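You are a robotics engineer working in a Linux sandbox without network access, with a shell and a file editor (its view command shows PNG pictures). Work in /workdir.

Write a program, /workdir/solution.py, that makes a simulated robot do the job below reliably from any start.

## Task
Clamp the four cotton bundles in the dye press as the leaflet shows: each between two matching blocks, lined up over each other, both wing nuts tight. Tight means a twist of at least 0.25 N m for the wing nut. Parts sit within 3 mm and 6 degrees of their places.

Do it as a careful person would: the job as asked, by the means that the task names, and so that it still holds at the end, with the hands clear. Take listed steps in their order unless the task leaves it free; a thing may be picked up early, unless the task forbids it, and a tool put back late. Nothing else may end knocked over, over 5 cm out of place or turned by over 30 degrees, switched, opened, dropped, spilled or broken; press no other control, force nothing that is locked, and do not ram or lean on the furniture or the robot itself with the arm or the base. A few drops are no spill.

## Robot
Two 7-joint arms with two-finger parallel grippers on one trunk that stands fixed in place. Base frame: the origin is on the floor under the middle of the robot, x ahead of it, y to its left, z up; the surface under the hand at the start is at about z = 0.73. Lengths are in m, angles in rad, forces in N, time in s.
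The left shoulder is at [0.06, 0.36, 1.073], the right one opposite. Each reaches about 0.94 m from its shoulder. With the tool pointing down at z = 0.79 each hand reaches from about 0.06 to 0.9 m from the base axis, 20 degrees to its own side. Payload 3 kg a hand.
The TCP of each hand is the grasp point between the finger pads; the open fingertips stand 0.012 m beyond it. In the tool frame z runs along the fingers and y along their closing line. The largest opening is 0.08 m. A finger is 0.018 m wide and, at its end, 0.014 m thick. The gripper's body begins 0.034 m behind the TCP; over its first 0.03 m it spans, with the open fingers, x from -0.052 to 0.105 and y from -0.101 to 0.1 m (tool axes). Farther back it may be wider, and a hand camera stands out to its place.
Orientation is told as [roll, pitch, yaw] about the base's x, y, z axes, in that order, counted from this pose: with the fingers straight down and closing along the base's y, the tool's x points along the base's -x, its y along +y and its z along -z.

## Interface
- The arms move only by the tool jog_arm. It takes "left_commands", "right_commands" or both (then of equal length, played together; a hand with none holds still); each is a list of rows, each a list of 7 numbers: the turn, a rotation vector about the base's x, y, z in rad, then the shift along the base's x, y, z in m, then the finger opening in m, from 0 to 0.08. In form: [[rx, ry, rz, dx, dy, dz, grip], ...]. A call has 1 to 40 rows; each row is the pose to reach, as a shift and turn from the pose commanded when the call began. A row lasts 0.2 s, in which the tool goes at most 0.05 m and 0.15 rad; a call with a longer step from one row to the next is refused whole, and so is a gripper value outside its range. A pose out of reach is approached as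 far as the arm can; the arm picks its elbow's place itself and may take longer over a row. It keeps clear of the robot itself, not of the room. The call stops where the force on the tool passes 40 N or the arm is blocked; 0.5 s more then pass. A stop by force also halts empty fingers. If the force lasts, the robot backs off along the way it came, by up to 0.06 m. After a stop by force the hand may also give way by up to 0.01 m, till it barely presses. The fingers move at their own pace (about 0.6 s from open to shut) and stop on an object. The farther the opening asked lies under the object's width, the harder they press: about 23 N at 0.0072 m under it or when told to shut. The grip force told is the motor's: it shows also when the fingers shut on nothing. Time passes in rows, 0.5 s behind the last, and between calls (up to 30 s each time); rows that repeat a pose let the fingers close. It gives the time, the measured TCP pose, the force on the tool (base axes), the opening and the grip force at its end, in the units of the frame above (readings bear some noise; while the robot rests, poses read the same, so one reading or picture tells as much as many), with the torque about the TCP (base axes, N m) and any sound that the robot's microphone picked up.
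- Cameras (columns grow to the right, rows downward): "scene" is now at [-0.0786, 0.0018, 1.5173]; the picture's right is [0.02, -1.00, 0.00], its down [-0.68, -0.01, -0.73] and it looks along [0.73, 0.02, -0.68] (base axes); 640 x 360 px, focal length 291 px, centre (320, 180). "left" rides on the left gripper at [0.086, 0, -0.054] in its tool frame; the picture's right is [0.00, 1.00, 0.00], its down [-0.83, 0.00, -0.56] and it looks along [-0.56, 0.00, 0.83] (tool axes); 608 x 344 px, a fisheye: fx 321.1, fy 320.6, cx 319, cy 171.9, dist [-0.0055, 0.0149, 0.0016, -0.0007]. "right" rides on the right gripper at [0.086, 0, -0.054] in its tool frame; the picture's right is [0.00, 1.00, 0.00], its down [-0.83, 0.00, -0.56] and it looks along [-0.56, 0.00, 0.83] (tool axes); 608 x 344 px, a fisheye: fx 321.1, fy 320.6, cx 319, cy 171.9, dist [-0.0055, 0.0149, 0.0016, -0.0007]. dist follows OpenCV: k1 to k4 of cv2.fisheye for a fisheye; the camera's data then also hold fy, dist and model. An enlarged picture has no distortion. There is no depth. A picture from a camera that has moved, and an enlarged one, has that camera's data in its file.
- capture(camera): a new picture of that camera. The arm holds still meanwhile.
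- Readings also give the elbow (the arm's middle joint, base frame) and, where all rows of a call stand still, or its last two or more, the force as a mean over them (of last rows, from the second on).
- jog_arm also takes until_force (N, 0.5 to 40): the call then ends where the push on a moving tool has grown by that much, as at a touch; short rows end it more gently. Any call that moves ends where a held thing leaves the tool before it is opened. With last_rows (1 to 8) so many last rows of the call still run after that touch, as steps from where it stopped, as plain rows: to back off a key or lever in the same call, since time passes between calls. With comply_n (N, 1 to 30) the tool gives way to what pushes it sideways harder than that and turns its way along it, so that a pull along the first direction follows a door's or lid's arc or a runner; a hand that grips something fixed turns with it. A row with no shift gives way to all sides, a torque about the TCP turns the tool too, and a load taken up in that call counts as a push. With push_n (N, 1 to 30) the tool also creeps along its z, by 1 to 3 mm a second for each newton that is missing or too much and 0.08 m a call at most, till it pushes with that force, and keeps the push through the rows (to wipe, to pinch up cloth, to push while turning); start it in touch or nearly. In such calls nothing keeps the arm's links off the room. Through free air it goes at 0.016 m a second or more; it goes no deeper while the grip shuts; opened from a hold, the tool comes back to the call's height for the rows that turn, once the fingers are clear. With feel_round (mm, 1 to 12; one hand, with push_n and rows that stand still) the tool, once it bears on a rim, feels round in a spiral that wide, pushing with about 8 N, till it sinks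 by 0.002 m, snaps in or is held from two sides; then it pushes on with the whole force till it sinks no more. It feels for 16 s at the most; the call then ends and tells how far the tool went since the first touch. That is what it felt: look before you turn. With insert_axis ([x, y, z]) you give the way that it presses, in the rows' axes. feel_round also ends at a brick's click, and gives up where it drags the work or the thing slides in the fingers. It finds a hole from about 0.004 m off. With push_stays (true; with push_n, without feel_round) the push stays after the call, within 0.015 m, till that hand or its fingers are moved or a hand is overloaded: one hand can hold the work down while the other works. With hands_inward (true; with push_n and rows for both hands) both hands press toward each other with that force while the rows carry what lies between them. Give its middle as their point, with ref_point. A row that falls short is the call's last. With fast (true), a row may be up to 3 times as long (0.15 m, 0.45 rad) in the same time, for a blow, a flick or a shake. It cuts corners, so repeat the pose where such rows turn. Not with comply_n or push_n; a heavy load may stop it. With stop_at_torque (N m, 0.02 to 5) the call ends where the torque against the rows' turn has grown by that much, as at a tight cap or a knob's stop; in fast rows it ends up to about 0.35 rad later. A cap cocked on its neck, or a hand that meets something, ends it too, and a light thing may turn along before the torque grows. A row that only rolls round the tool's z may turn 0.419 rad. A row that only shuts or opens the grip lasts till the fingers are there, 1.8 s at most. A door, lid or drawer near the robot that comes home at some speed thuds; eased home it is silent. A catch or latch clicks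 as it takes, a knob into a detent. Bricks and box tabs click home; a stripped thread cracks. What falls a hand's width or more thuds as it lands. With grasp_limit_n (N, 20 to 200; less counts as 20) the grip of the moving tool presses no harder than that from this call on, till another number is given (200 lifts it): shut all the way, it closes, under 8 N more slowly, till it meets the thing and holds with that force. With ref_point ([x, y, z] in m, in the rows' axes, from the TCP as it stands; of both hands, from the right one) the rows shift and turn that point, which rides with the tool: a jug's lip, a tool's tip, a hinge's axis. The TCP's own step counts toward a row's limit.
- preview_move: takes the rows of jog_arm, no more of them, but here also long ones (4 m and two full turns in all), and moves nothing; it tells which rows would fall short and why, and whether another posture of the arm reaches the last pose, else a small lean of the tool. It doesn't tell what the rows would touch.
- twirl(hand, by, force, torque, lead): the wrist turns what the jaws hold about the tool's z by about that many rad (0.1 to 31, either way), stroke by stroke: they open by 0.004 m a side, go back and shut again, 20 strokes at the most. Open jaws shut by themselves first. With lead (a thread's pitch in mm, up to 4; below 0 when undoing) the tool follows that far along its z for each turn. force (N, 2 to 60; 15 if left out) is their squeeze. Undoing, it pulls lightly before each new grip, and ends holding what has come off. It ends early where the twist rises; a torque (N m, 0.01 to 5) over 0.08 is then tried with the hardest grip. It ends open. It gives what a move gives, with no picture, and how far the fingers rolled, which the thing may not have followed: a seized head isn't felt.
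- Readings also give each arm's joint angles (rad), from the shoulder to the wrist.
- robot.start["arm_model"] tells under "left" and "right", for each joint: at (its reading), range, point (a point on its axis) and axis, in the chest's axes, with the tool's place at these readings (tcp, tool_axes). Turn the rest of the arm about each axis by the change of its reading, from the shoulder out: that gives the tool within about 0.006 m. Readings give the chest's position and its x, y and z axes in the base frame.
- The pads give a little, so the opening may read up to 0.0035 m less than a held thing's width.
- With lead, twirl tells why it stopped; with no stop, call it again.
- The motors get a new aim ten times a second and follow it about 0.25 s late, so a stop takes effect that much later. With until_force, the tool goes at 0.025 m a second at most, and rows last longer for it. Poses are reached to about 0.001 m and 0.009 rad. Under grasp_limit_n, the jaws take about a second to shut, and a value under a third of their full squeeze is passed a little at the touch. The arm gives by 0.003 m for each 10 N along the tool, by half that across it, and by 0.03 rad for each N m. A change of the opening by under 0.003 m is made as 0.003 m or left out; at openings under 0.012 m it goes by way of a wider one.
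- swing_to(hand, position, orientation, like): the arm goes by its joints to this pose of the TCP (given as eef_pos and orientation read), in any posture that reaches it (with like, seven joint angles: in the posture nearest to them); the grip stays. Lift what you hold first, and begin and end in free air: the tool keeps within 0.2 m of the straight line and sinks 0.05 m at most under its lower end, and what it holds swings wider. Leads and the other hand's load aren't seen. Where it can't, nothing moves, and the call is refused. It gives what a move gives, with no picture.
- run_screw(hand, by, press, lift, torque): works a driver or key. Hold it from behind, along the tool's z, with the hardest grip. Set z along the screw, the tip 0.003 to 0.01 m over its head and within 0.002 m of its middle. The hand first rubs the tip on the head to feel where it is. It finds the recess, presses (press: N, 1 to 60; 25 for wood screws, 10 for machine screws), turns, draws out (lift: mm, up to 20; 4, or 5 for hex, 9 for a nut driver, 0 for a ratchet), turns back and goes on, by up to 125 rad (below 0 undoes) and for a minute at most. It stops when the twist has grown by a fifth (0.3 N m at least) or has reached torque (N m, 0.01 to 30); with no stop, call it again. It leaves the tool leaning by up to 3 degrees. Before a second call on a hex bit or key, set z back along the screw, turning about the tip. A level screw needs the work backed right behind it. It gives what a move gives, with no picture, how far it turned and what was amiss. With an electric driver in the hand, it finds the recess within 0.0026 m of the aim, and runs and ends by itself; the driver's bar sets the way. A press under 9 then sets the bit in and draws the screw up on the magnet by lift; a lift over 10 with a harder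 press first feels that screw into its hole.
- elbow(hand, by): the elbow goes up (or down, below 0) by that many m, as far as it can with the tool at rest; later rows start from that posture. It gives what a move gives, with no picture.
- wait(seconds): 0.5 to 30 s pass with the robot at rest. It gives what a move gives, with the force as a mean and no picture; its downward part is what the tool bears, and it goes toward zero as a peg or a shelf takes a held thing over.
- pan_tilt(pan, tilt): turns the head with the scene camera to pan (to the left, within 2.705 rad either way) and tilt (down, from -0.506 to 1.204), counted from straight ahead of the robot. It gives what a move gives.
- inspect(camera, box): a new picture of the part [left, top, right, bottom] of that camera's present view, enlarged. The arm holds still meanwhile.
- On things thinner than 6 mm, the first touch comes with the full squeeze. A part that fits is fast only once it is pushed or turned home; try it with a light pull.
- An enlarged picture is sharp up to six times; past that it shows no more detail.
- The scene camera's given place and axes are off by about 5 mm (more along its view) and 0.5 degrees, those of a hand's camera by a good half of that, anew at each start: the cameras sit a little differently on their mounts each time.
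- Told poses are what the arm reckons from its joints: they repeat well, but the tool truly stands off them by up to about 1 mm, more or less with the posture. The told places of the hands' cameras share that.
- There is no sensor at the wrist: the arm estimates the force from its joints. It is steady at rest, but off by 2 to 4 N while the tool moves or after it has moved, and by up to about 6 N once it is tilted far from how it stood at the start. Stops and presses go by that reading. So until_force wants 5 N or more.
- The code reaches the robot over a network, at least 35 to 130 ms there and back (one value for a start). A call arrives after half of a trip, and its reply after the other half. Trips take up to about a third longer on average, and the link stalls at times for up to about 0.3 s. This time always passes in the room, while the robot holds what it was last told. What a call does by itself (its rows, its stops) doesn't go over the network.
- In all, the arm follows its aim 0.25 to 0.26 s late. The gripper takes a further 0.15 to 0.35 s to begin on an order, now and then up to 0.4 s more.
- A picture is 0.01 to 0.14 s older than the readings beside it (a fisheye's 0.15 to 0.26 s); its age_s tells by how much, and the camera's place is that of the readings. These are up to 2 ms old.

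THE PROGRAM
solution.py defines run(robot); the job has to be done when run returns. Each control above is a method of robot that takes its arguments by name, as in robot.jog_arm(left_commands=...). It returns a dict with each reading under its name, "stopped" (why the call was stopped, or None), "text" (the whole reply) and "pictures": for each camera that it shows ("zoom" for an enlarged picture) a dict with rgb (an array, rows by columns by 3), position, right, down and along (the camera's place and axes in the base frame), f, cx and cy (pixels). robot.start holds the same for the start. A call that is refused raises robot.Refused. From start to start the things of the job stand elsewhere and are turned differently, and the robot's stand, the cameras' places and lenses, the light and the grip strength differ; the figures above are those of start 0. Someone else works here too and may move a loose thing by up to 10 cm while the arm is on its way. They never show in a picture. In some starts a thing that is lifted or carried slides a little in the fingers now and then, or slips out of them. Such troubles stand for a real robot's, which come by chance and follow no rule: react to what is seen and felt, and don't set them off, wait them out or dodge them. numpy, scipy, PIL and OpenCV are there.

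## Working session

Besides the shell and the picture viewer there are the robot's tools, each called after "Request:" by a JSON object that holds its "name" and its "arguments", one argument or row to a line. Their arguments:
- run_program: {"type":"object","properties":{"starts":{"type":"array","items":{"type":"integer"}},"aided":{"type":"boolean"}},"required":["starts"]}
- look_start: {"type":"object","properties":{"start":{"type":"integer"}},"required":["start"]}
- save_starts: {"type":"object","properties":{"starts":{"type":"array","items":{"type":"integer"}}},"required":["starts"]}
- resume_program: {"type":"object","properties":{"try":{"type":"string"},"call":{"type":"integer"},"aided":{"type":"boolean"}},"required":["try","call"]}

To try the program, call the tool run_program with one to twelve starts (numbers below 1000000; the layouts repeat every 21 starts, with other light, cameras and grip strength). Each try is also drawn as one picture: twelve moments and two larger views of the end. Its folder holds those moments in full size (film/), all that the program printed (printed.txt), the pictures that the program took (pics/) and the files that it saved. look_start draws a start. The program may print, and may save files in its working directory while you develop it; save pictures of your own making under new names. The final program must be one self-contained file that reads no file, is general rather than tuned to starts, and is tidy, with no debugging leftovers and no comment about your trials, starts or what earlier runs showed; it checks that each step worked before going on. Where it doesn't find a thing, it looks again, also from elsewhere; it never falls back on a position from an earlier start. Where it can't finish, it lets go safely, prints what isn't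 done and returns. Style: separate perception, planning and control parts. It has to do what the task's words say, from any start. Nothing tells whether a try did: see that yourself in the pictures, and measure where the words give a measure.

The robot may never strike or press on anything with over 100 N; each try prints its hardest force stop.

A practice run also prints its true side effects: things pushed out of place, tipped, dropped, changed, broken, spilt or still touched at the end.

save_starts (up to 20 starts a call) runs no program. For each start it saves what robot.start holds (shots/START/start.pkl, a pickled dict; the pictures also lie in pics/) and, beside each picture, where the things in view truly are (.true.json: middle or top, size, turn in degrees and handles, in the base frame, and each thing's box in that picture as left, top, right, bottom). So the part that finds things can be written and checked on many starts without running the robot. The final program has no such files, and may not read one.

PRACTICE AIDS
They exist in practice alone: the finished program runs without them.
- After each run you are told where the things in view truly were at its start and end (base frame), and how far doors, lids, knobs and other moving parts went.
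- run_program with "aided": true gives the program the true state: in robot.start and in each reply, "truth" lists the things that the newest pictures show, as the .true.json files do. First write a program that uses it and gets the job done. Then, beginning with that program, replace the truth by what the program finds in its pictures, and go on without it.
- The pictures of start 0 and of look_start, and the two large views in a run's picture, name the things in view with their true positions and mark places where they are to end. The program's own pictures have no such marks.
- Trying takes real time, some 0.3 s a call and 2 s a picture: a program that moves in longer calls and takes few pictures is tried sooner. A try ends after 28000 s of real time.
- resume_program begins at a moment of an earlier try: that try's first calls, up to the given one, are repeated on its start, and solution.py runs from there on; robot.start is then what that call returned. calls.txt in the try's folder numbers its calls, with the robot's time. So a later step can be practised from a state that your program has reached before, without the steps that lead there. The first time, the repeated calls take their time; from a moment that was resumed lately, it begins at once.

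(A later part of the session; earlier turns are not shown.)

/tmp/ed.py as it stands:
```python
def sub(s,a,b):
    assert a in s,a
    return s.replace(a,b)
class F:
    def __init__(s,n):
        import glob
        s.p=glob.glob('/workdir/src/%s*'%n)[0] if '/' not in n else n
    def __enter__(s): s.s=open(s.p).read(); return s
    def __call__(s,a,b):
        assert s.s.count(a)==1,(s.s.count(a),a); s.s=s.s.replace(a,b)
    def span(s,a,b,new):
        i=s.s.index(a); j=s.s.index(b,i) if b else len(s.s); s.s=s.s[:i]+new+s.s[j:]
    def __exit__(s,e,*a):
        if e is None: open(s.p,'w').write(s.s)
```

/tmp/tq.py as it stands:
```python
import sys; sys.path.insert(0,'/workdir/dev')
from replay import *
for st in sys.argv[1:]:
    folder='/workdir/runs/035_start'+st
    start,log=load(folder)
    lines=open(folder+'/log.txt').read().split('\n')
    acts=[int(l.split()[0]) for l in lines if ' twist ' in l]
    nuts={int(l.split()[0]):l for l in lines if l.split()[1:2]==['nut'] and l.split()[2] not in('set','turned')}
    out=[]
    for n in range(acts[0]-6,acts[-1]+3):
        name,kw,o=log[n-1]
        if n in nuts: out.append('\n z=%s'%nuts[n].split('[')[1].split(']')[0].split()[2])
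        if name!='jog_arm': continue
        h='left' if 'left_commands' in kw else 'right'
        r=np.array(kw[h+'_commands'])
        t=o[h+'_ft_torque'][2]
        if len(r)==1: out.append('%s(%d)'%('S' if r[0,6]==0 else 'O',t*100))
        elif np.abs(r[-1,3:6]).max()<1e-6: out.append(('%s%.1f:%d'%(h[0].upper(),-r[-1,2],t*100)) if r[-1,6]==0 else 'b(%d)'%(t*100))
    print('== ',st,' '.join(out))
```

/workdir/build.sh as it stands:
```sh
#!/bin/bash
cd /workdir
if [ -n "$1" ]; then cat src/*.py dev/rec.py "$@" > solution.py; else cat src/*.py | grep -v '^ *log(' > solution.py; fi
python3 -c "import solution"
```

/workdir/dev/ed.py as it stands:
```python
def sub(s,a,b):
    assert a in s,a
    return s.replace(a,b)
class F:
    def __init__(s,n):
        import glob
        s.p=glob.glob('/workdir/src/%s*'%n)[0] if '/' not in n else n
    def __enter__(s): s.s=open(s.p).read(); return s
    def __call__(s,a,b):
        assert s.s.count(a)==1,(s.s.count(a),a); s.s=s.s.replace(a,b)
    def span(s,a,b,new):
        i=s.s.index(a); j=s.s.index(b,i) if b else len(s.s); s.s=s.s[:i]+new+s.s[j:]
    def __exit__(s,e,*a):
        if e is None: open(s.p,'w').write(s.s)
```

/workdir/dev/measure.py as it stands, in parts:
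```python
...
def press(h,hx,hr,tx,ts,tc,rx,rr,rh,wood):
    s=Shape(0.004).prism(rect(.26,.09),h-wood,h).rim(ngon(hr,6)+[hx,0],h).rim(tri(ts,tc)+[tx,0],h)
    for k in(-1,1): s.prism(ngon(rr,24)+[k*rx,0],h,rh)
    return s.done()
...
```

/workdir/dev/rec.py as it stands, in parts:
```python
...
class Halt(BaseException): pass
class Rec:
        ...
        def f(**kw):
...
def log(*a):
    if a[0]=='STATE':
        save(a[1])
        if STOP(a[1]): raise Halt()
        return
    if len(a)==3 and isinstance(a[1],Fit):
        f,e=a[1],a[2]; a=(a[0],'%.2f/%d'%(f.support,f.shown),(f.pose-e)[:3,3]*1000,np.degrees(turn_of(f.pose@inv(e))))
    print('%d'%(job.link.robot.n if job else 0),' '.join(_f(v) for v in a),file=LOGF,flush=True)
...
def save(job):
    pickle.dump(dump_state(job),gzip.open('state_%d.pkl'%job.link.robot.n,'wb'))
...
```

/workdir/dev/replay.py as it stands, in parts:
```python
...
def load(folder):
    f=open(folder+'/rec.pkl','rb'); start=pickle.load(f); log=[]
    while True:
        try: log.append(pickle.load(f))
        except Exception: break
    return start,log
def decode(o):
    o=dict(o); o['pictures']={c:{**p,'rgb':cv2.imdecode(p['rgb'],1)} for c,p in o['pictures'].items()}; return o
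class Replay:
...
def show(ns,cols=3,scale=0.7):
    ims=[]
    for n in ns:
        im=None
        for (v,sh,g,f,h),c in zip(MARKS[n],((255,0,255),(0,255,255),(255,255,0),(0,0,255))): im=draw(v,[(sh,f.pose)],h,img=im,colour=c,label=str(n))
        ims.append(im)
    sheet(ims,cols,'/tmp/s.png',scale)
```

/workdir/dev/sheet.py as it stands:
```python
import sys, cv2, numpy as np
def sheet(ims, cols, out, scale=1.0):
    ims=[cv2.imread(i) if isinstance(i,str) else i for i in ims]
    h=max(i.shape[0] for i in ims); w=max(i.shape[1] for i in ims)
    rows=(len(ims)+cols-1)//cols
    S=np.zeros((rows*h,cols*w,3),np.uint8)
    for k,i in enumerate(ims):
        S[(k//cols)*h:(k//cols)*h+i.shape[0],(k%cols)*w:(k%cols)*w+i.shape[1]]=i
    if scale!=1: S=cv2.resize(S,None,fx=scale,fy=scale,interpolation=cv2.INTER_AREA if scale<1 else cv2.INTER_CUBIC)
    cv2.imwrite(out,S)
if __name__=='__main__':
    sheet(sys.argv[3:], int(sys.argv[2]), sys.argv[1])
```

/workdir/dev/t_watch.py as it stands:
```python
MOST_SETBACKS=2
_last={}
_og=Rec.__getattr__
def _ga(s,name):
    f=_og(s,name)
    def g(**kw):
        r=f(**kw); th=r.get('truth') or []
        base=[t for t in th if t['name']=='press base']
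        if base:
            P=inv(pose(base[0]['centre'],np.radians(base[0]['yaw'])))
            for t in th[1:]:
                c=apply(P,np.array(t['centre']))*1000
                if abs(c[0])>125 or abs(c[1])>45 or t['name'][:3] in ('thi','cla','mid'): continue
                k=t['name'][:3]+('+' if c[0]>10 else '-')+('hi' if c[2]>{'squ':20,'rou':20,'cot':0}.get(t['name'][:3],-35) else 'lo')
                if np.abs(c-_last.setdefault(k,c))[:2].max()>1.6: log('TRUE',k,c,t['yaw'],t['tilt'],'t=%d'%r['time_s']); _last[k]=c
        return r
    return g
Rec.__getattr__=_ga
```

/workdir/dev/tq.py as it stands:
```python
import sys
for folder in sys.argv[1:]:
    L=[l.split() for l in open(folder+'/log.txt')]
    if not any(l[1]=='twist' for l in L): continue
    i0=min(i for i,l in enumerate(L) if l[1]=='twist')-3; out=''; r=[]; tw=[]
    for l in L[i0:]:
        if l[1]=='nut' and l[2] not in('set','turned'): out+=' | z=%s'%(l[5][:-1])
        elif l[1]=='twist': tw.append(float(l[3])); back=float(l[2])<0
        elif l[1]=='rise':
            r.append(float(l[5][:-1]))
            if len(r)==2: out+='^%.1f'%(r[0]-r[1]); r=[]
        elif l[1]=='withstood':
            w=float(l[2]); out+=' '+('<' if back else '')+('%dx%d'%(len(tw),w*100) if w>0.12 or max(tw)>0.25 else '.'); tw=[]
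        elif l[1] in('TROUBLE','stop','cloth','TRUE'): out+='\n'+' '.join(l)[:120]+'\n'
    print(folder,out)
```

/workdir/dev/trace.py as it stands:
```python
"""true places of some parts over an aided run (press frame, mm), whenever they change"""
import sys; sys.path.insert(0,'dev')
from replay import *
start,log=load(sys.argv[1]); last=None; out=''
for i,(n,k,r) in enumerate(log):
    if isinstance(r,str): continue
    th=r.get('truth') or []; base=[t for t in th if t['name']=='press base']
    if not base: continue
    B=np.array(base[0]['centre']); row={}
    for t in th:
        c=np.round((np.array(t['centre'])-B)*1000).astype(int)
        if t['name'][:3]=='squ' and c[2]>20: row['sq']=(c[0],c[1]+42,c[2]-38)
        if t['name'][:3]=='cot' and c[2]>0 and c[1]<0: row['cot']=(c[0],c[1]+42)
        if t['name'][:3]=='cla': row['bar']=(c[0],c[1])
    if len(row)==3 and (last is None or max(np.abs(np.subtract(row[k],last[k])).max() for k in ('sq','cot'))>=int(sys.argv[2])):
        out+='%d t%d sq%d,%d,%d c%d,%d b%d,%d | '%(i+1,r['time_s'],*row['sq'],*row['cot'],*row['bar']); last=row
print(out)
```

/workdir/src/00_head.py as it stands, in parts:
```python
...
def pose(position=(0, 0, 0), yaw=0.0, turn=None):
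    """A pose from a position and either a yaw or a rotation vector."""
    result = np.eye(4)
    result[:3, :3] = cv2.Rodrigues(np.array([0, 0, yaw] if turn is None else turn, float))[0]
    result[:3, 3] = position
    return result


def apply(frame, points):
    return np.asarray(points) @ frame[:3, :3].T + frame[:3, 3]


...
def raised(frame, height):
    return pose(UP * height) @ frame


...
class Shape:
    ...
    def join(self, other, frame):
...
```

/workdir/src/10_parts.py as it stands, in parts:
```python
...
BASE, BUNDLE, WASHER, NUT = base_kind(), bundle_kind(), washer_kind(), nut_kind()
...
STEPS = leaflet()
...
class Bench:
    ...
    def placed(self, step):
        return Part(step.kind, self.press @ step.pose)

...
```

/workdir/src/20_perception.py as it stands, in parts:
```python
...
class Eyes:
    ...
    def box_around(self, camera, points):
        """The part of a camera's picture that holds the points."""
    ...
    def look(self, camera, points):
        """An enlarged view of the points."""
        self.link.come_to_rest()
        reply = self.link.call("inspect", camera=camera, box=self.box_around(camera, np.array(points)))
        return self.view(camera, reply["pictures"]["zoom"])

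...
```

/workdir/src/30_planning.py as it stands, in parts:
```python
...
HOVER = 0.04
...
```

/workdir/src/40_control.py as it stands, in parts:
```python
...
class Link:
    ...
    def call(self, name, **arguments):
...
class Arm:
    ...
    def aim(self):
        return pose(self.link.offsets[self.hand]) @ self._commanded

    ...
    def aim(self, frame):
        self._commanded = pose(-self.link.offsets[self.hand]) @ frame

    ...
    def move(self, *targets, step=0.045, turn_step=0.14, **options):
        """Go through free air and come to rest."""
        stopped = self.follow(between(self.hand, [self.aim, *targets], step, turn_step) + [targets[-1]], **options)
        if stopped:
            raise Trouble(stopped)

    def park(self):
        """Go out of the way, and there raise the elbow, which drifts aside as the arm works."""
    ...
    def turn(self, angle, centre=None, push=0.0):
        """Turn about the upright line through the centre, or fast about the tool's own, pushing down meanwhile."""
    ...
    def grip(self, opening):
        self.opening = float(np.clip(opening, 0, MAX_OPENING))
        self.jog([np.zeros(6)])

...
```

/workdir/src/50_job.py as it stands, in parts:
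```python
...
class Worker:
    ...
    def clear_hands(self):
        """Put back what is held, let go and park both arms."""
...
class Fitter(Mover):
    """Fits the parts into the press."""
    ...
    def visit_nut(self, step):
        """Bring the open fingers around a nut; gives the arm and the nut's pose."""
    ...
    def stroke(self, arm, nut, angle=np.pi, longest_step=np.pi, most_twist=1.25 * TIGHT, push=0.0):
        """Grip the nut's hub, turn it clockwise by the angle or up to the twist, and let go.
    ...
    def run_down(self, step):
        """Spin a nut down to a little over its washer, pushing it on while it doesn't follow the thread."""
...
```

Request:
{"name": "resume_program", "arguments": {
  "try": "044_start43",
  "call": 620,
  "aided": true
}}

```text
start 43: the program ran to its end; ended at 1753 s after 452 calls; force stops 0; side effects: none; picture: runs/045_start43/film.png
truly, at the start (base frame, m): press base middle [0.72, 0.054, 0.817], turned -90.0 degrees; middle board middle [0.778, 0.355, 0.745], turned -90.0 degrees; clamp bar middle [0.782, -0.245, 0.746], turned -90.0 degrees; triangle block middle [0.592, 0.302, 0.746], turned -90.0 degrees; triangle block middle [0.682, 0.223, 0.746], turned -120.0 degrees; cotton bundle middle [0.587, -0.187, 0.748], turned -96.0 degrees; hexagon block middle [0.677, 0.459, 0.746], turned -65.0 degrees; hexagon block middle [0.588, 0.38, 0.746], turned -95.0 degrees; cotton bundle middle [0.588, -0.287, 0.748], turned -92.0 degrees; round block middle [0.678, 0.303, 0.746], turned -40.0 degrees; round block middle [0.589, 0.224, 0.746], turned -70.0 degrees; cotton bundle middle [0.682, -0.186, 0.748], turned -88.0 degrees; square block middle [0.587, 0.458, 0.746], turned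 -15.0 degrees; square block middle [0.678, 0.381, 0.746], turned -45.0 degrees; cotton bundle middle [0.683, -0.286, 0.748], turned -84.0 degrees; thick washer middle [0.637, -0.045, 0.743], turned 179.0 degrees
truly, at the end (base frame, m): press base middle [0.72, 0.054, 0.817], turned -90.0 degrees; middle board middle [0.72, 0.054, 0.813], turned -90.0 degrees; clamp bar middle [0.72, 0.054, 0.868], turned -90.0 degrees; triangle block middle [0.724, 0.096, 0.767], turned -90.0 degrees; triangle block middle [0.719, 0.099, 0.8], turned 30.0 degrees; cotton bundle middle [0.72, 0.094, 0.784], turned 0.0 degrees; hexagon block middle [0.721, 0.013, 0.8], turned -89.0 degrees; hexagon block middle [0.72, 0.012, 0.767], turned -90.0 degrees; cotton bundle middle [0.723, 0.013, 0.838], turned -90.0 degrees; round block middle [0.721, 0.097, 0.855], turned -40.0 degrees; round block middle [0.719, 0.096, 0.822], turned -70.0 degrees; cotton bundle middle [0.72, 0.013, 0.784], turned -89.0 degrees; square block middle [0.721, 0.013, 0.821], turned 0.0 degrees; square block middle [0.726, 0.013, 0.854], turned 0.0 degrees; cotton bundle middle [0.721, 0.095, 0.838], turned 0.0 degrees; thick washer middle [0.721, -0.055, 0.878], turned 155.0 degrees
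UNDONE [] 18
cpu 14
```

```bash
cd /workdir; python3 dev/tq.py runs/045_start43; python3 dev/trace.py runs/045_start43 1 | cut -c1-2500
```

```text
runs/045_start43  | z=6.0 . . . . | z=3.4 . | z=2.8^2.7 4x13^2.6
57 TRUE tri-hi [-45.0 0.8 -17.0] 30.00 0 t=1061

57 TRUE cot-lo [-41.0 1.7 -33.0] 0.0 0 t=1061

57 TRUE rou-hi [-43.0 1.8 38.0] -39.00 0 t=1061

57 TRUE rou-lo [-42.0 0.7 5.0] -69.00 0 t=1061

57 TRUE cot-hi [-41.0 1.7 21.0] 1.00 0 t=1061
 4x19^2.7
70 TRUE cot+lo [41.0 -0.7 -33.0] -89.00 0 t=1078
 .^2.6 .^2.7
87 TRUE cot+lo [42.0 1.0 -33.0] -89.00 0 t=1098
 .^2.7 .^2.7 .^2.7 .^2.7 .^2.9 .^3.1 .^5.9 <.^5.6 <.^5.3 <.^4.9 <.^4.7 <.^4.3 <.^3.0 | z=8.0 . . . . | z=5.4
231 TRUE tri-hi [-45.0 -1.0 -17.0] 30.00 0 t=1289

231 TRUE cot-lo [-40.0 0.0 -33.0] 0.0 0 t=1289

231 TRUE rou-lo [-42.0 -1.0 5.0] -70.00 0 t=1289
 . . . . | z=3.1 . . . .
299 TRUE cot-hi [-41.0 0.0 21.0] 0.0 0 t=1388
 .
315 TRUE squ+hi [41.0 2.0 37.0] 0.0 0 t=1408
 .
319 TRUE cot+hi [41.0 2.0 21.0] -90.00 0 t=1415

320 TRUE squ+hi [41.0 4.0 37.0] 0.0 0 t=1416
 6x25 1x32 | z=-0.2
347 TRUE squ+hi [41.0 6.0 37.0] 0.0 0 t=1456
 14x26 | z=1.0 3x53 | z=-0.5 9x36 | z=0.9 3x62 | z=-0.7 4x41 | z=0.9 3x67
452 cloth [47.7 49.2 49.0 51.0]

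1 t971 sq0,1,-1 c0,1 b0,1 | 47 t1048 sq1,1,-1 c0,1 b1,1 | 57 t1061 sq1,1,-1 c1,1 b1,1 | 70 t1078 sq1,1,-1 c0,1 b1,1 | 77 t1085 sq2,1,-1 c1,1 b1,1 | 80 t1089 sq1,1,-1 c1,1 b1,1 | 148 t1174 sq1,1,0 c1,1 b1,1 | 172 t1201 sq1,1,0 c0,1 b1,1 | 179 t1208 sq0,1,0 c0,1 b1,1 | 193 t1224 sq0,1,-1 c0,1 b0,1 | 313 t1406 sq1,1,-1 c0,1 b0,1 | 314 t1407 sq1,1,-1 c1,1 b0,1 | 315 t1408 sq2,1,-1 c1,1 b0,1 | 319 t1415 sq3,1,-1 c2,1 b0,1 | 320 t1416 sq4,1,-1 c2,1 b0,1 | 321 t1417 sq4,1,-1 c3,1 b0,1 | 322 t1418 sq5,1,-1 c3,1 b0,1 | 347 t1456 sq6,1,-1 c3,1 b0,1 | 
```

```bash
cd /workdir
cat > dev/t_obs.py <<'E'
NUTS={('R' if s.pose[0,3]>0 else 'L'):s for s in STEPS if s.kind is NUT}
def observe(self,hand,y=-0.06):
    a=self.arms[hand]; p=self.bench.press[:3,3]+[-0.17,y,0]; p[2]=0.897
    self.link.call('swing_to',hand=hand,position=(p+[-0.03,0,0.12]).tolist(),orientation=[0.0,-0.975,0.0]); a.aim=a.tool
    a.move(pose(p-a.aim[:3,3])@a.aim)
def snap(self,hand,tag,nut,tw):
    P=self.bench.press
    self.eyes.look(hand,apply(P,np.array([[-0.03,-0.03,0.03],[0.125,-0.03,0.16]])))
    log('curve',tag,'%.2f %.2f'%((nut[2,3]-self.bench.placed(NUTS[tag]).pose[2,3])*1000,tw))
def unobserve(self,hand):
    a=self.arms[hand]; a.move(pose((-0.03,0,0.12))@a.aim); a.park()
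def zof(self,nut): return (nut[2,3]-self.bench.placed(NUTS['R']).pose[2,3])*1000
E
cat > dev/t_x.py <<'E'
FROM='/workdir/runs/044_start43/state_620.pkl'
def _t(self):
    for k in 'LR':
        arm,nut=self.run_down(NUTS[k]); nut,_=self.stroke(arm,nut); arm.move(raised(arm.aim,HOVER))
    self.clear_hands(); save(self); log('checkpoint')
    arm,nut=self.visit_nut(NUTS['R']); observe(self,'left',0.0); snap(self,'left','R',nut,0)
    while zof(self,nut)>-0.75:
        nut,tw=self.stroke(arm,nut,1.26); snap(self,'left','R',nut,tw)
    for k in range(4):
        nut,tw=self.stroke(arm,nut,-0.8); snap(self,'left','R',nut,tw)
    unobserve(self,'left'); arm.move(raised(arm.aim,HOVER))
    arm,nut=self.visit_nut(NUTS['L']); observe(self,'right'); snap(self,'right','L',nut,0)
    for k in range(30):
        nut,tw=self.stroke(arm,nut,0.5,0.25); snap(self,'right','L',nut,tw)
        if tw>0.35: break
    unobserve(self,'right'); arm.move(raised(arm.aim,HOVER))
    raise Halt()
Fitter.tighten=_t
E
./build.sh dev/t_watch.py dev/t_obs.py dev/t_x.py
```

```text
(no output)
```

Request:
{"name": "resume_program", "arguments": {
  "try": "044_start43",
  "call": 620,
  "aided": true
}}

```text
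start 43: the program ran to its end; ended at 1455 s after 340 calls; force stops 0; side effects: none; picture: runs/046_start43/film.png
truly, at the start (base frame, m): press base middle [0.72, 0.054, 0.817], turned -90.0 degrees; middle board middle [0.778, 0.355, 0.745], turned -90.0 degrees; clamp bar middle [0.782, -0.245, 0.746], turned -90.0 degrees; triangle block middle [0.592, 0.302, 0.746], turned -90.0 degrees; triangle block middle [0.682, 0.223, 0.746], turned -120.0 degrees; cotton bundle middle [0.587, -0.187, 0.748], turned -96.0 degrees; hexagon block middle [0.677, 0.459, 0.746], turned -65.0 degrees; hexagon block middle [0.588, 0.38, 0.746], turned -95.0 degrees; cotton bundle middle [0.588, -0.287, 0.748], turned -92.0 degrees; round block middle [0.678, 0.303, 0.746], turned -40.0 degrees; round block middle [0.589, 0.224, 0.746], turned -70.0 degrees; cotton bundle middle [0.682, -0.186, 0.748], turned -88.0 degrees; square block middle [0.587, 0.458, 0.746], turned -15.0 degrees; square block middle [0.678, 0.381, 0.746], turned -45.0 degrees; cotton bundle middle [0.683, -0.286, 0.748], turned -84.0 degrees; thick washer middle [0.637, -0.045, 0.743], turned 179.0 degrees
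truly, at the end (base frame, m): press base middle [0.72, 0.054, 0.817], turned -90.0 degrees; middle board middle [0.72, 0.054, 0.813], turned -90.0 degrees; clamp bar middle [0.72, 0.055, 0.868], turned -90.0 degrees; triangle block middle [0.724, 0.096, 0.767], turned -90.0 degrees; triangle block middle [0.72, 0.099, 0.8], turned 29.0 degrees; cotton bundle middle [0.721, 0.094, 0.784], turned 0.0 degrees; hexagon block middle [0.721, 0.013, 0.8], turned -90.0 degrees; hexagon block middle [0.721, 0.012, 0.767], turned -90.0 degrees; cotton bundle middle [0.723, 0.013, 0.838], turned -90.0 degrees; round block middle [0.721, 0.097, 0.855], turned -41.0 degrees; round block middle [0.719, 0.096, 0.822], turned -70.0 degrees; cotton bundle middle [0.72, 0.013, 0.784], turned -90.0 degrees; square block middle [0.721, 0.013, 0.821], turned 0.0 degrees; square block middle [0.724, 0.013, 0.854], turned -1.0 degrees; cotton bundle middle [0.721, 0.095, 0.838], turned -1.0 degrees; thick washer middle [0.72, -0.054, 0.879], turned 154.0 degrees
halted at 18
cpu 7
```

```bash
cd /workdir; d=$(ls -d runs/04*_start43 | tail -1); echo $d; grep -E "curve|checkpoint|TROUBLE|stop" $d/log.txt | sed 's/curve //' | tr '\n' ';'; python3 dev/trace.py $d 1 | cut -c1-1500
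```

```text
runs/046_start43
120 checkpoint;129 R 2.26 0.00;136 R 2.00 -0.04;143 R 1.75 -0.02;150 R 1.50 -0.04;157 R 1.25 -0.04;164 R 1.00 -0.03;171 R 0.75 -0.03;178 R 0.50 -0.01;185 R 0.25 -0.02;192 R -0.00 -0.03;199 R -0.25 0.00;206 R -0.50 -0.03;213 R -0.75 0.04;220 R -0.59 -0.02;227 R -0.43 0.03;234 R -0.28 0.03;241 R -0.12 -0.05;256 L 1.61 0.00;264 L 1.51 -0.04;272 L 1.41 -0.01;280 L 1.31 -0.04;288 L 1.21 -0.05;296 L 1.11 -0.03;304 L 1.01 0.03;312 L 0.91 0.08;320 L 0.81 0.15;328 L 0.71 0.32;336 L 0.61 0.37;Traceback (most recent call last):
  File "/workdir/dev/trace.py", line 16, in <module>
    out+='%d t%d sq%d,%d,%d c%d,%d b%d,%d | '%(i+1,r['time_s'],*row['sq'],*row['cot'],*row['bar']); last=row
                                                   ~^^^^^^^^^^
KeyError: 'time_s'
```

```bash
cd /workdir && sed -i "s/r\['time_s'\]/r.get('time_s',0)/" dev/trace.py dev/t_watch.py; python3 dev/trace.py runs/046_start43 1 | cut -c1-1500; cat > /tmp/a.py <<'E'
import sys; sys.path.insert(0,'dev')
from replay import *
start,log=load('runs/046_start43'); ims=[]
for n in (129,199,213,256,304,336):
    im=np.ascontiguousarray(decode(log[n-1][2])['pictures']['zoom']['rgb'][:,:,::-1]); im=(255*(im/255)**0.7).astype(np.uint8); cv2.putText(im,str(n),(4,16),0,.55,(0,255,255)); ims.append(im)
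print(im.shape); sheet(ims,3,'/tmp/s.png',1.0)
E
python3 /tmp/a.py
```

```text
9 t0 sq0,1,-1 c0,1 b0,1 | 129 t0 sq1,1,-1 c1,1 b1,1 | 217 t1302 sq0,1,-1 c0,1 b1,1 | 301 t1408 sq1,1,-1 c1,1 b0,1 | 302 t1410 sq2,1,-1 c1,1 b0,1 | 308 t1416 sq3,1,-1 c2,1 b0,1 | 309 t1417 sq4,1,-1 c2,1 b0,1 | 310 t1419 sq4,1,-1 c3,1 b0,1 | 
(608, 608, 3)
```

View /tmp/s.png

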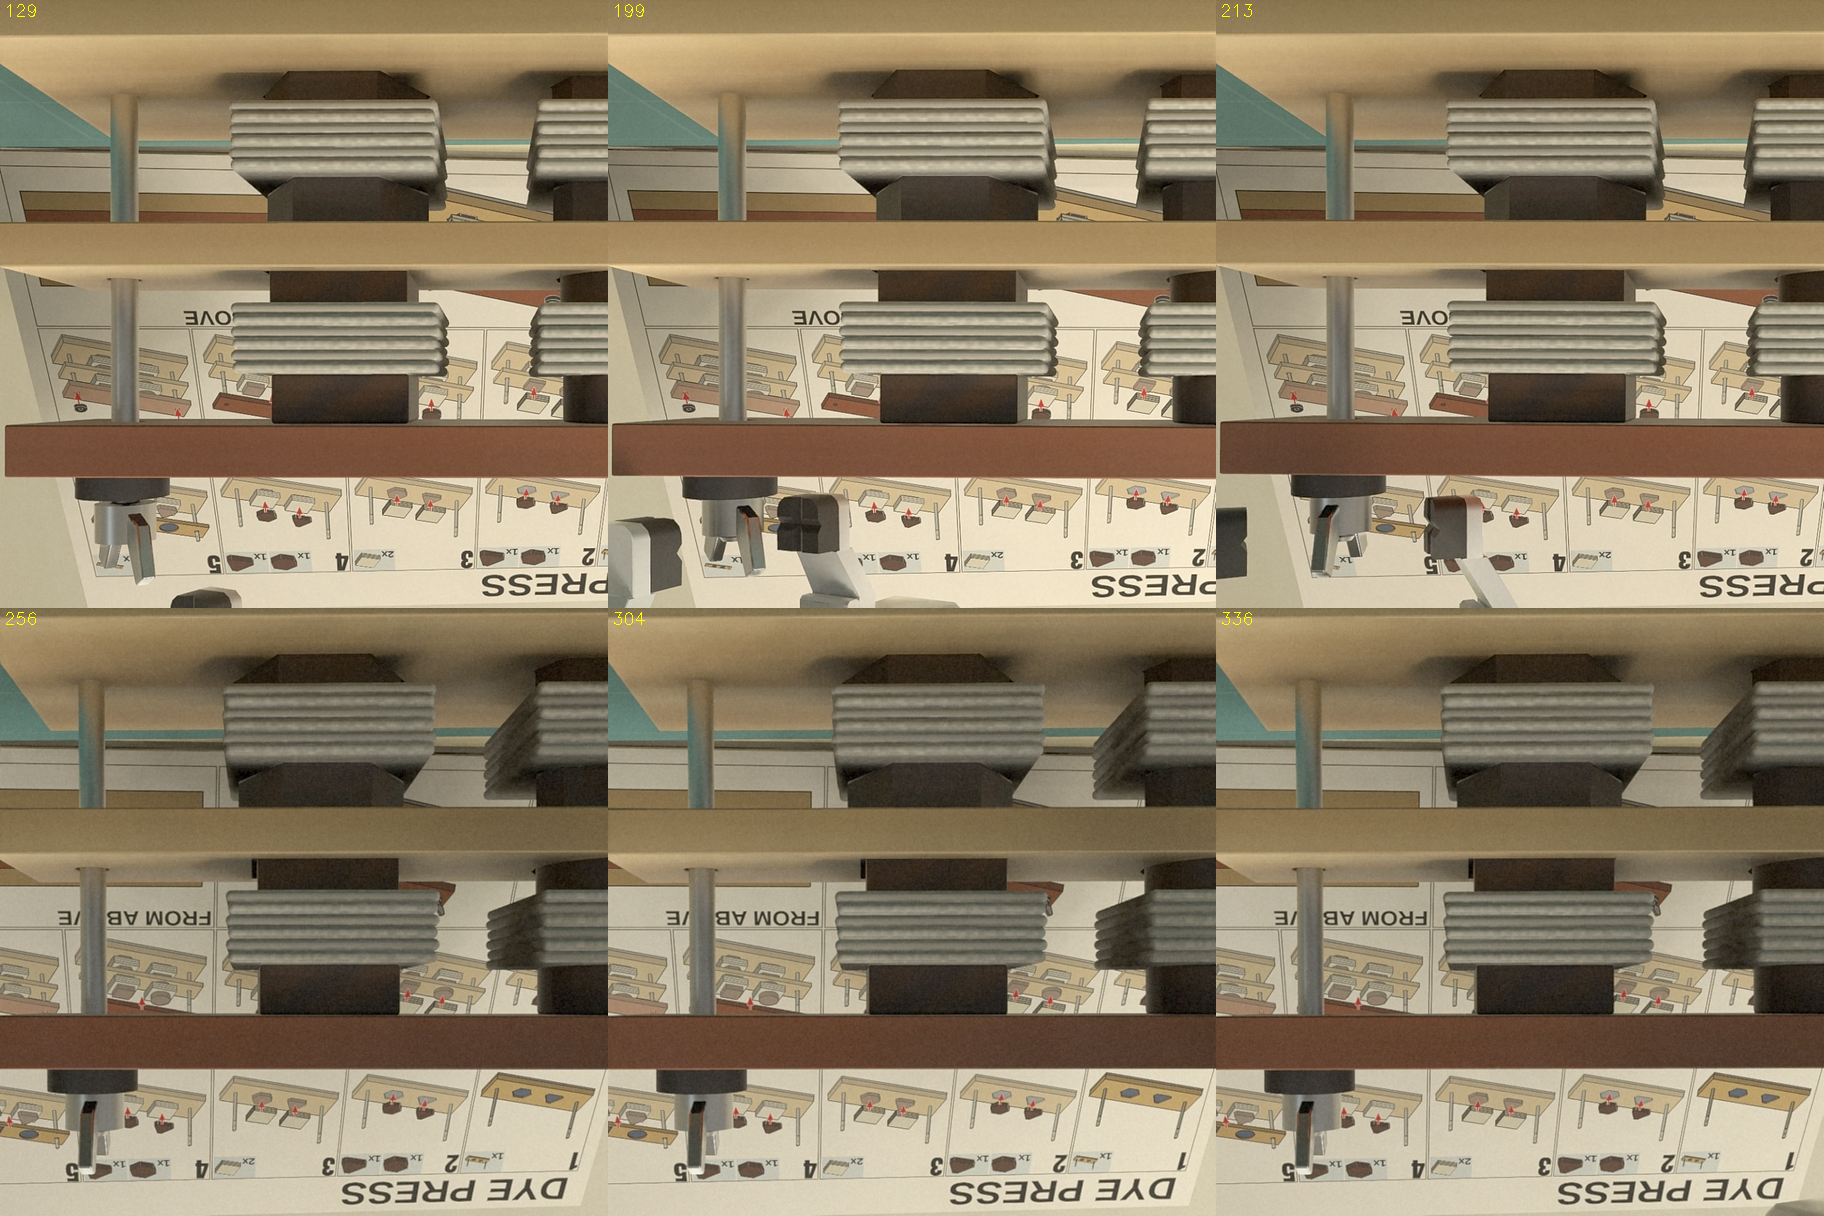

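```bash
cd /workdir && cat > dev/side.py <<'E'
import sys; sys.path.insert(0,'dev')
from replay import *
folder=sys.argv[1]; start,log=load(folder)
def shift(a,b,x0,x1,y0,y1):
    p,q=[np.diff(cv2.GaussianBlur(i[y0-8:y1+8,x0:x1].astype(np.float32).mean(1),(1,0),0.01,sigmaY=1.0),axis=0) for i in (a,b)]
    ds=np.arange(-7,7.01,0.05); t=np.arange(8,len(p)-8)
    c=[]
    for d in ds:
        r=np.stack([np.interp(t+d,np.arange(len(q)),q[:,k]) for k in range(3)],1); c.append((r*p[t]).sum()/np.linalg.norm(r))
    return ds[np.argmax(c)]
R={'R':dict(nut=None,barR=(20,70,468,484),barM=(300,380,468,484),barL=(540,600,468,484),bunR=(260,400,305,380),bunL=(550,600,305,380),boR=(20,70,214,230),boL=(460,520,214,230),loR=(260,400,102,170)),
   'L':dict(nut=None,barR=(5,45,452,468),barM=(300,380,452,468),barL=(540,600,452,468),bunR=(260,400,286,362),bunL=(550,600,286,362),boR=(20,70,192,208),boL=(440,480,192,208),loR=(260,400,80,150))}
ref={}; print(*list(R['R'])[1:],'(0.01 mm)')
for l in open(folder+'/log.txt'):
    l=l.split()
    if l[1]!='curve': continue
    im=decode(log[int(l[0])-1][2])['pictures']['zoom']['rgb']; a=ref.setdefault(l[2],im)
    print(*l[2:],' '.join('%4d'%(shift(a,im,*b)*26) for b in R[l[2]].values() if b))
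E
python3 dev/side.py runs/046_start43
```

```text
barR barM barL bunR bunL boR boL loR (0.01 mm)
R 2.26 0.00    0    0    0    0    0    0    0    0
R 2.00 -0.04   16   12   14   -1   -1   -2  -14  -22
R 1.75 -0.02   19   12   14   -2   -1   -7  -15  -22
R 1.50 -0.04   19   11   12   -3   -2  -16  -15  -23
R 1.25 -0.04   15   11   12   -3   -2  -10  -15  -23
R 1.00 -0.03   16   11   12   -3   -2  -13  -16  -23
R 0.75 -0.03   16   12   12   -2   -2   -3  -16  -22
R 0.50 -0.01   19   12   14   -2   -2  -10  -16  -23
R 0.25 -0.02   18   11   11   -3   -2  -14  -16  -23
R -0.00 -0.03   -6    7   20   -1    3  -18  -10  -19
R -0.25 0.00  -32    0   25   -6    9  -40  -10  -20
R -0.50 -0.03  -61  -20   14  -18    3  -45  -16  -27
R -0.75 0.04  -76  -29   11  -26    2  -57  -16  -29
R -0.59 -0.02  -55  -16   18  -26   -1  -65  -20  -35
R -0.43 0.03  -29   -2   24  -19    1  -66  -20  -35
R -0.28 0.03  -11   10   32  -11    5  -57  -19  -32
R -0.12 -0.05    0   18   31   -9    3  -55  -19  -31
L 1.61 0.00    0    0    0    0    0    0    0    0
L 1.51 -0.04    0    2    2    3    6    6    1    3
L 1.41 -0.01    5    2    1    3    5    7    3    5
L 1.31 -0.04    3    0   -2    1   -3    5    5    5
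L 1.21 -0.05    5   -5   -7    1   -3    7    3    5
L 1.11 -0.03    7   -6  -14    3   -7   11    5    6
L 1.01 0.03   10   -6  -15   15  -16   14    3    7
L 0.91 0.08   11   -7  -19   27  -14   15   -1    3
L 0.81 0.15   14   -7  -22   25  -16   16    0    3
L 0.71 0.32   15  -10  -27   23  -26   11    0    0
L 0.61 0.37   16  -11  -31   20  -27    9   -6   -3
```

```bash
cd /workdir
cat >> dev/t_obs.py <<'E'
def goto(self,k,z,step=np.pi,most=0.475,stroke=np.pi):
    arm,nut=self.visit_nut(NUTS[k]); z0=zof(self,nut); tw=0
    while abs(zof(self,nut)-z)>0.01:
        nut,tw=self.stroke(arm,nut,np.clip((zof(self,nut)-z)/1.25*2*np.pi,-stroke,stroke),step,most)
        if tw>0.8*most: break
    arm.move(raised(arm.aim,HOVER)); self.link.call('capture',camera='scene'); th=self.link.robot.truth
    B=np.array(th[0]['centre']); o=''
    for t in th:
        c=np.round((np.array(t['centre'])-B)*1000).astype(int)
        if t['name'][:3] in('squ','rou','cot') and c[2]>10: o+=' %s%d,%d'%(t['name'][:2],c[0],c[1]-42*np.sign(c[1]))
    print(k,'%.2f->%.2f tw %.2f'%(z0,zof(self,nut),tw),o,'yaw',th[0]['yaw'])
E
cat > dev/t_x.py <<'E'
FROM='/workdir/runs/046_start43/state_120.pkl'
def _t(self):
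    goto(self,'R',-0.6); goto(self,'L',0,0.24,stroke=1.57); goto(self,'R',-2,0.12); goto(self,'L',0,0.12)
    goto(self,'L',2.2); goto(self,'R',0.4)
    goto(self,'R',-0.15); goto(self,'L',1.5); goto(self,'L',0.85); goto(self,'R',-2,0.12);  goto(self,'L',0,0.12)
    raise Halt()
Fitter.tighten=_t
E
./build.sh dev/t_watch.py dev/t_obs.py dev/t_x.py
```

```text
(no output)
```

Request:
{"name": "resume_program", "arguments": {
  "try": "046_start43",
  "call": 120,
  "aided": true
}}

```text
start 43: the program ran to its end; ended at 303 s after 17 calls; force stops 0; side effects: none; picture: runs/047_start43/film.png
truly, at the start (base frame, m): press base middle [0.72, 0.054, 0.817], turned -90.0 degrees; middle board middle [0.778, 0.355, 0.745], turned -90.0 degrees; clamp bar middle [0.782, -0.245, 0.746], turned -90.0 degrees; triangle block middle [0.592, 0.302, 0.746], turned -90.0 degrees; triangle block middle [0.682, 0.223, 0.746], turned -120.0 degrees; cotton bundle middle [0.587, -0.187, 0.748], turned -96.0 degrees; hexagon block middle [0.677, 0.459, 0.746], turned -65.0 degrees; hexagon block middle [0.588, 0.38, 0.746], turned -95.0 degrees; cotton bundle middle [0.588, -0.287, 0.748], turned -92.0 degrees; round block middle [0.678, 0.303, 0.746], turned -40.0 degrees; round block middle [0.589, 0.224, 0.746], turned -70.0 degrees; cotton bundle middle [0.682, -0.186, 0.748], turned -88.0 degrees; square block middle [0.587, 0.458, 0.746], turned -15.0 degrees; square block middle [0.678, 0.381, 0.746], turned -45.0 degrees; cotton bundle middle [0.683, -0.286, 0.748], turned -84.0 degrees; thick washer middle [0.637, -0.045, 0.743], turned 179.0 degrees
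truly, at the end (base frame, m): press base middle [0.72, 0.054, 0.817], turned -90.0 degrees; middle board middle [0.778, 0.355, 0.745], turned -90.0 degrees; clamp bar middle [0.782, -0.245, 0.746], turned -90.0 degrees; triangle block middle [0.592, 0.302, 0.746], turned -90.0 degrees; triangle block middle [0.682, 0.223, 0.746], turned -120.0 degrees; cotton bundle middle [0.587, -0.187, 0.748], turned -96.0 degrees; hexagon block middle [0.677, 0.459, 0.746], turned -65.0 degrees; hexagon block middle [0.588, 0.38, 0.746], turned -95.0 degrees; cotton bundle middle [0.588, -0.287, 0.748], turned -92.0 degrees; round block middle [0.678, 0.303, 0.746], turned -40.0 degrees; round block middle [0.589, 0.224, 0.746], turned -70.0 degrees; cotton bundle middle [0.682, -0.186, 0.748], turned -88.0 degrees; square block middle [0.587, 0.458, 0.746], turned -15.0 degrees; square block middle [0.678, 0.381, 0.746], turned -45.0 degrees; cotton bundle middle [0.683, -0.286, 0.748], turned -84.0 degrees; thick washer middle [0.615, 0.016, 0.743], turned 179.0 degrees
Looking again: the press can't be made out
Looking again: the press can't be made out
Looking again: the press can't be made out
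UNDONE ['tightening the wing nuts'] 18
cpu 310
```

```bash
cd /workdir; sed -n '738,742p' runs/046_start43/calls.txt | cut -c1-100; wc -l runs/046_start43/calls.txt
```

```text
738 1169.1 s wait
739 1172.9 s jog_arm
740 1174.2 s swing_to
741 1178.3 s jog_arm
742 1179.5 s wait
960 runs/046_start43/calls.txt
```

Request:
{"name": "resume_program", "arguments": {
  "try": "046_start43",
  "call": 740,
  "aided": true
}}

```text
start 43: the program ran to its end; ended at 1575 s after 271 calls; force stops 0; side effects: none; picture: runs/048_start43/film.png
truly, at the start (base frame, m): press base middle [0.72, 0.054, 0.817], turned -90.0 degrees; middle board middle [0.778, 0.355, 0.745], turned -90.0 degrees; clamp bar middle [0.782, -0.245, 0.746], turned -90.0 degrees; triangle block middle [0.592, 0.302, 0.746], turned -90.0 degrees; triangle block middle [0.682, 0.223, 0.746], turned -120.0 degrees; cotton bundle middle [0.587, -0.187, 0.748], turned -96.0 degrees; hexagon block middle [0.677, 0.459, 0.746], turned -65.0 degrees; hexagon block middle [0.588, 0.38, 0.746], turned -95.0 degrees; cotton bundle middle [0.588, -0.287, 0.748], turned -92.0 degrees; round block middle [0.678, 0.303, 0.746], turned -40.0 degrees; round block middle [0.589, 0.224, 0.746], turned -70.0 degrees; cotton bundle middle [0.682, -0.186, 0.748], turned -88.0 degrees; square block middle [0.587, 0.458, 0.746], turned -15.0 degrees; square block middle [0.678, 0.381, 0.746], turned -45.0 degrees; cotton bundle middle [0.683, -0.286, 0.748], turned -84.0 degrees; thick washer middle [0.637, -0.045, 0.743], turned 179.0 degrees
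truly, at the end (base frame, m): press base middle [0.72, 0.054, 0.817], turned -90.0 degrees; middle board middle [0.72, 0.054, 0.813], turned -91.0 degrees; clamp bar middle [0.721, 0.055, 0.868], turned -90.0 degrees; triangle block middle [0.72, 0.099, 0.8], turned 29.0 degrees; cotton bundle middle [0.721, 0.094, 0.784], turned -1.0 degrees; hexagon block middle [0.718, 0.018, 0.8], turned -91.0 degrees; hexagon block middle [0.72, 0.013, 0.767], turned -91.0 degrees; cotton bundle middle [0.735, 0.017, 0.838], turned -91.0 degrees; round block middle [0.72, 0.096, 0.822], turned -71.0 degrees; cotton bundle middle [0.718, 0.016, 0.784], turned -90.0 degrees; square block middle [0.72, 0.013, 0.821], turned -1.0 degrees; cotton bundle middle [0.722, 0.095, 0.838], turned -2.0 degrees; thick washer middle [0.72, -0.054, 0.878], turned 154.0 degrees; thick washer middle [0.721, 0.162, 0.88], turned -61.0 degrees; wing nut middle [0.721, 0.162, 0.895], turned 145.0 degrees; wing nut middle [0.719, -0.054, 0.893], turned 3.0 degrees
R 2.33->-0.60 tw -0.03  co1,1 co1,-1 yaw -90.0
L 1.75->0.94 tw 0.56  co6,2 co1,-1 yaw -90.0
R -0.74->-1.15 tw 0.57  co11,3 co2,-1 yaw -90.0
L 1.36->1.31 tw 0.53  co11,3 co2,-1 yaw -90.0
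L 1.20->2.20 tw -0.28  co11,3 co1,-1 yaw -90.0
R -1.10->0.40 tw -0.01  co11,4 sq21,6 co1,-1 yaw -90.0
R 0.46->-0.15 tw -0.05  co11,4 sq21,6 co2,-1 yaw -90.0
L 1.75->1.50 tw -0.01  co11,4 co2,-1 yaw -90.0
L 1.45->0.85 tw 0.17  co11,4 co1,-1 yaw -90.0
R -0.27->-0.92 tw 1.02  co14,5 sq28,8 co1,-1 yaw -90.0
L 1.09->1.02 tw 0.96  co15,5 co2,-1 yaw -90.0
halted at 18
cpu 8
```

```bash
cd /workdir; python3 dev/trace.py runs/048_start43 1 | cut -c1-1200
```

```text
7 t0 sq1,1,-1 c1,1 b1,1 | 146 t0 sq21,6,-1 c11,3 b0,1 | 152 t1402 sq21,6,-1 c11,4 b1,1 | 175 t1441 sq21,6,-1 c11,3 b1,1 | 176 t1444 sq21,6,-1 c11,4 b1,1 | 223 t1512 sq21,6,-1 c12,4 b1,1 | 225 t1514 sq22,6,-1 c12,4 b1,1 | 226 t1515 sq21,6,-1 c12,4 b1,1 | 227 t1517 sq22,6,-1 c12,4 b1,1 | 230 t1520 sq23,6,-1 c12,4 b1,1 | 233 t1524 sq24,6,-1 c13,4 b1,1 | 234 t1525 sq24,7,-1 c13,4 b1,1 | 236 t1528 sq25,7,-1 c13,4 b1,1 | 239 t1531 sq26,7,-1 c14,4 b1,1 | 243 t1536 sq27,7,-1 c14,4 b1,1 | 249 t1545 sq27,8,-1 c14,4 b1,1 | 250 t1547 sq28,8,-1 c14,4 b1,1 | 251 t1548 sq28,8,-1 c15,5 b1,1 | 252 t1549 sq28,8,-1 c14,4 b1,1 | 253 t1550 sq28,8,-1 c14,5 b1,1 | 
```

```bash
cd /workdir
cat > /tmp/e.py <<'E'
from ed import F
with F('/workdir/dev/t_obs.py') as f:
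    f.span("    arm.move(raised(arm.aim,HOVER)); self.link.call('capture'",None,'''    print(k,'%.2f->%.2f tw %.2f'%(z0,zof(self,nut),tw),where(self))
    if stay: return arm,nut
    arm.move(raised(arm.aim,HOVER))
def where(self):
    self.link.call('inspect',camera='scene',box=self.eyes.box_around('scene',apply(self.bench.press,np.array([[-.1,0,0],[.1,0,.15]])))); th=self.link.robot.truth
    B=np.array(th[0]['centre']); o=''
    for t in th:
        c=np.round((np.array(t['centre'])-B)*1000).astype(int)
        if t['name'][:3] in('squ','rou','cot') and c[2]>10: o+=' %s%s %d,%d'%(t['name'][:2],'RL'[int(c[1]>0)],c[0],c[1]-42*np.sign(c[1]))
    return o+' yaw %d'%th[0]['yaw']
''')
    f("stroke=np.pi):","stroke=np.pi,stay=False):")
E
PYTHONPATH=dev python3 /tmp/e.py
cat > dev/t_x.py <<'E'
FROM='/workdir/runs/046_start43/state_120.pkl'
def _t(self):
    goto(self,'R',-0.15); arm,nut=goto(self,'L',1.12,stay=True)
    for k in range(3):
        self.link.call('wait',seconds=20); print('rest',where(self))
        arm.grip(0); self.link.call('wait',seconds=10); print('hold',np.round(arm.force),where(self))
        for j in range(6): arm.turn(0.05*(-1)**j)
        print('wiggle %.2f'%arm.twist,where(self))
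        arm.grip(0.05)
        nut,tw=self.stroke(arm,nut,0.7); print('stroke %.2f %.2f'%(zof(self,nut),tw),where(self))
    raise Halt()
Fitter.tighten=_t
E
./build.sh dev/t_watch.py dev/t_obs.py dev/t_x.py
```

```text
(no output)
```

Request:
{"name": "resume_program", "arguments": {
  "try": "046_start43",
  "call": 740,
  "aided": true
}}

```text
start 43: the program ran to its end; ended at 1416 s after 114 calls; force stops 0; side effects: none; picture: runs/049_start43/film.png
truly, at the start (base frame, m): press base middle [0.72, 0.054, 0.817], turned -90.0 degrees; middle board middle [0.778, 0.355, 0.745], turned -90.0 degrees; clamp bar middle [0.782, -0.245, 0.746], turned -90.0 degrees; triangle block middle [0.592, 0.302, 0.746], turned -90.0 degrees; triangle block middle [0.682, 0.223, 0.746], turned -120.0 degrees; cotton bundle middle [0.587, -0.187, 0.748], turned -96.0 degrees; hexagon block middle [0.677, 0.459, 0.746], turned -65.0 degrees; hexagon block middle [0.588, 0.38, 0.746], turned -95.0 degrees; cotton bundle middle [0.588, -0.287, 0.748], turned -92.0 degrees; round block middle [0.678, 0.303, 0.746], turned -40.0 degrees; round block middle [0.589, 0.224, 0.746], turned -70.0 degrees; cotton bundle middle [0.682, -0.186, 0.748], turned -88.0 degrees; square block middle [0.587, 0.458, 0.746], turned -15.0 degrees; square block middle [0.678, 0.381, 0.746], turned -45.0 degrees; cotton bundle middle [0.683, -0.286, 0.748], turned -84.0 degrees; thick washer middle [0.637, -0.045, 0.743], turned 179.0 degrees
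truly, at the end (base frame, m): press base middle [0.712, 0.052, 0.817], turned -94.0 degrees; middle board middle [0.712, 0.052, 0.813], turned -94.0 degrees; clamp bar middle [0.713, 0.053, 0.868], turned -94.0 degrees; triangle block middle [0.719, 0.093, 0.767], turned -95.0 degrees; triangle block middle [0.715, 0.097, 0.8], turned 25.0 degrees; cotton bundle middle [0.716, 0.092, 0.784], turned -5.0 degrees; hexagon block middle [0.709, 0.011, 0.8], turned -95.0 degrees; hexagon block middle [0.709, 0.01, 0.767], turned -95.0 degrees; cotton bundle middle [0.717, 0.011, 0.838], turned -94.0 degrees; round block middle [0.716, 0.095, 0.855], turned -44.0 degrees; round block middle [0.715, 0.094, 0.822], turned -74.0 degrees; cotton bundle middle [0.709, 0.011, 0.784], turned -94.0 degrees; square block middle [0.71, 0.011, 0.821], turned -4.0 degrees; square block middle [0.723, 0.011, 0.854], turned -4.0 degrees; cotton bundle middle [0.716, 0.093, 0.838], turned -4.0 degrees; thick washer middle [0.704, -0.056, 0.879], turned 150.0 degrees
R 2.39->-0.15 tw -0.03  coR 1,1 roL 1,1 sqR 1,1 coL 1,-1 yaw -90
L 1.86->1.12 tw 0.12  coR 3,1 roL 1,1 sqR 4,1 coL 1,-1 yaw -90
rest  coR 3,1 roL 1,1 sqR 4,1 coL 1,-1 yaw -90
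hold [ 0.  0. -0.]  coR 6,1 roL 1,1 sqR 10,2 coL 1,-1 yaw -90
wiggle 0.22  coR 8,2 roL 1,1 sqR 13,2 coL 1,-1 yaw -90
stroke 0.98 0.34  coR 8,2 roL 1,1 sqR 14,2 coL 1,-1 yaw -90
rest  coR 8,2 roL 1,1 sqR 14,2 coL 1,-1 yaw -90
hold [ 1. -0.  1.]  coR 8,2 roL 1,1 sqR 14,2 coL 1,-1 yaw -90
wiggle 0.17  coR 8,2 roL 1,1 sqR 14,2 coL 1,-1 yaw -90
stroke 0.84 0.69  coR 8,2 roL 1,1 sqR 14,2 coL 1,-1 yaw -90
rest  coR 8,2 roL 1,1 sqR 14,2 coL 1,-1 yaw -90
hold [ 2. -1. -3.]  coR 8,2 roL 1,1 sqR 14,2 coL 1,-1 yaw -90
wiggle 0.33  coR 8,2 roL 1,1 sqR 14,2 coL 1,-1 yaw -90
stroke 0.70 0.75  coR 5,1 roL 4,1 sqR 11,1 coL 4,-1 yaw -94
halted at 18
cpu 4
```

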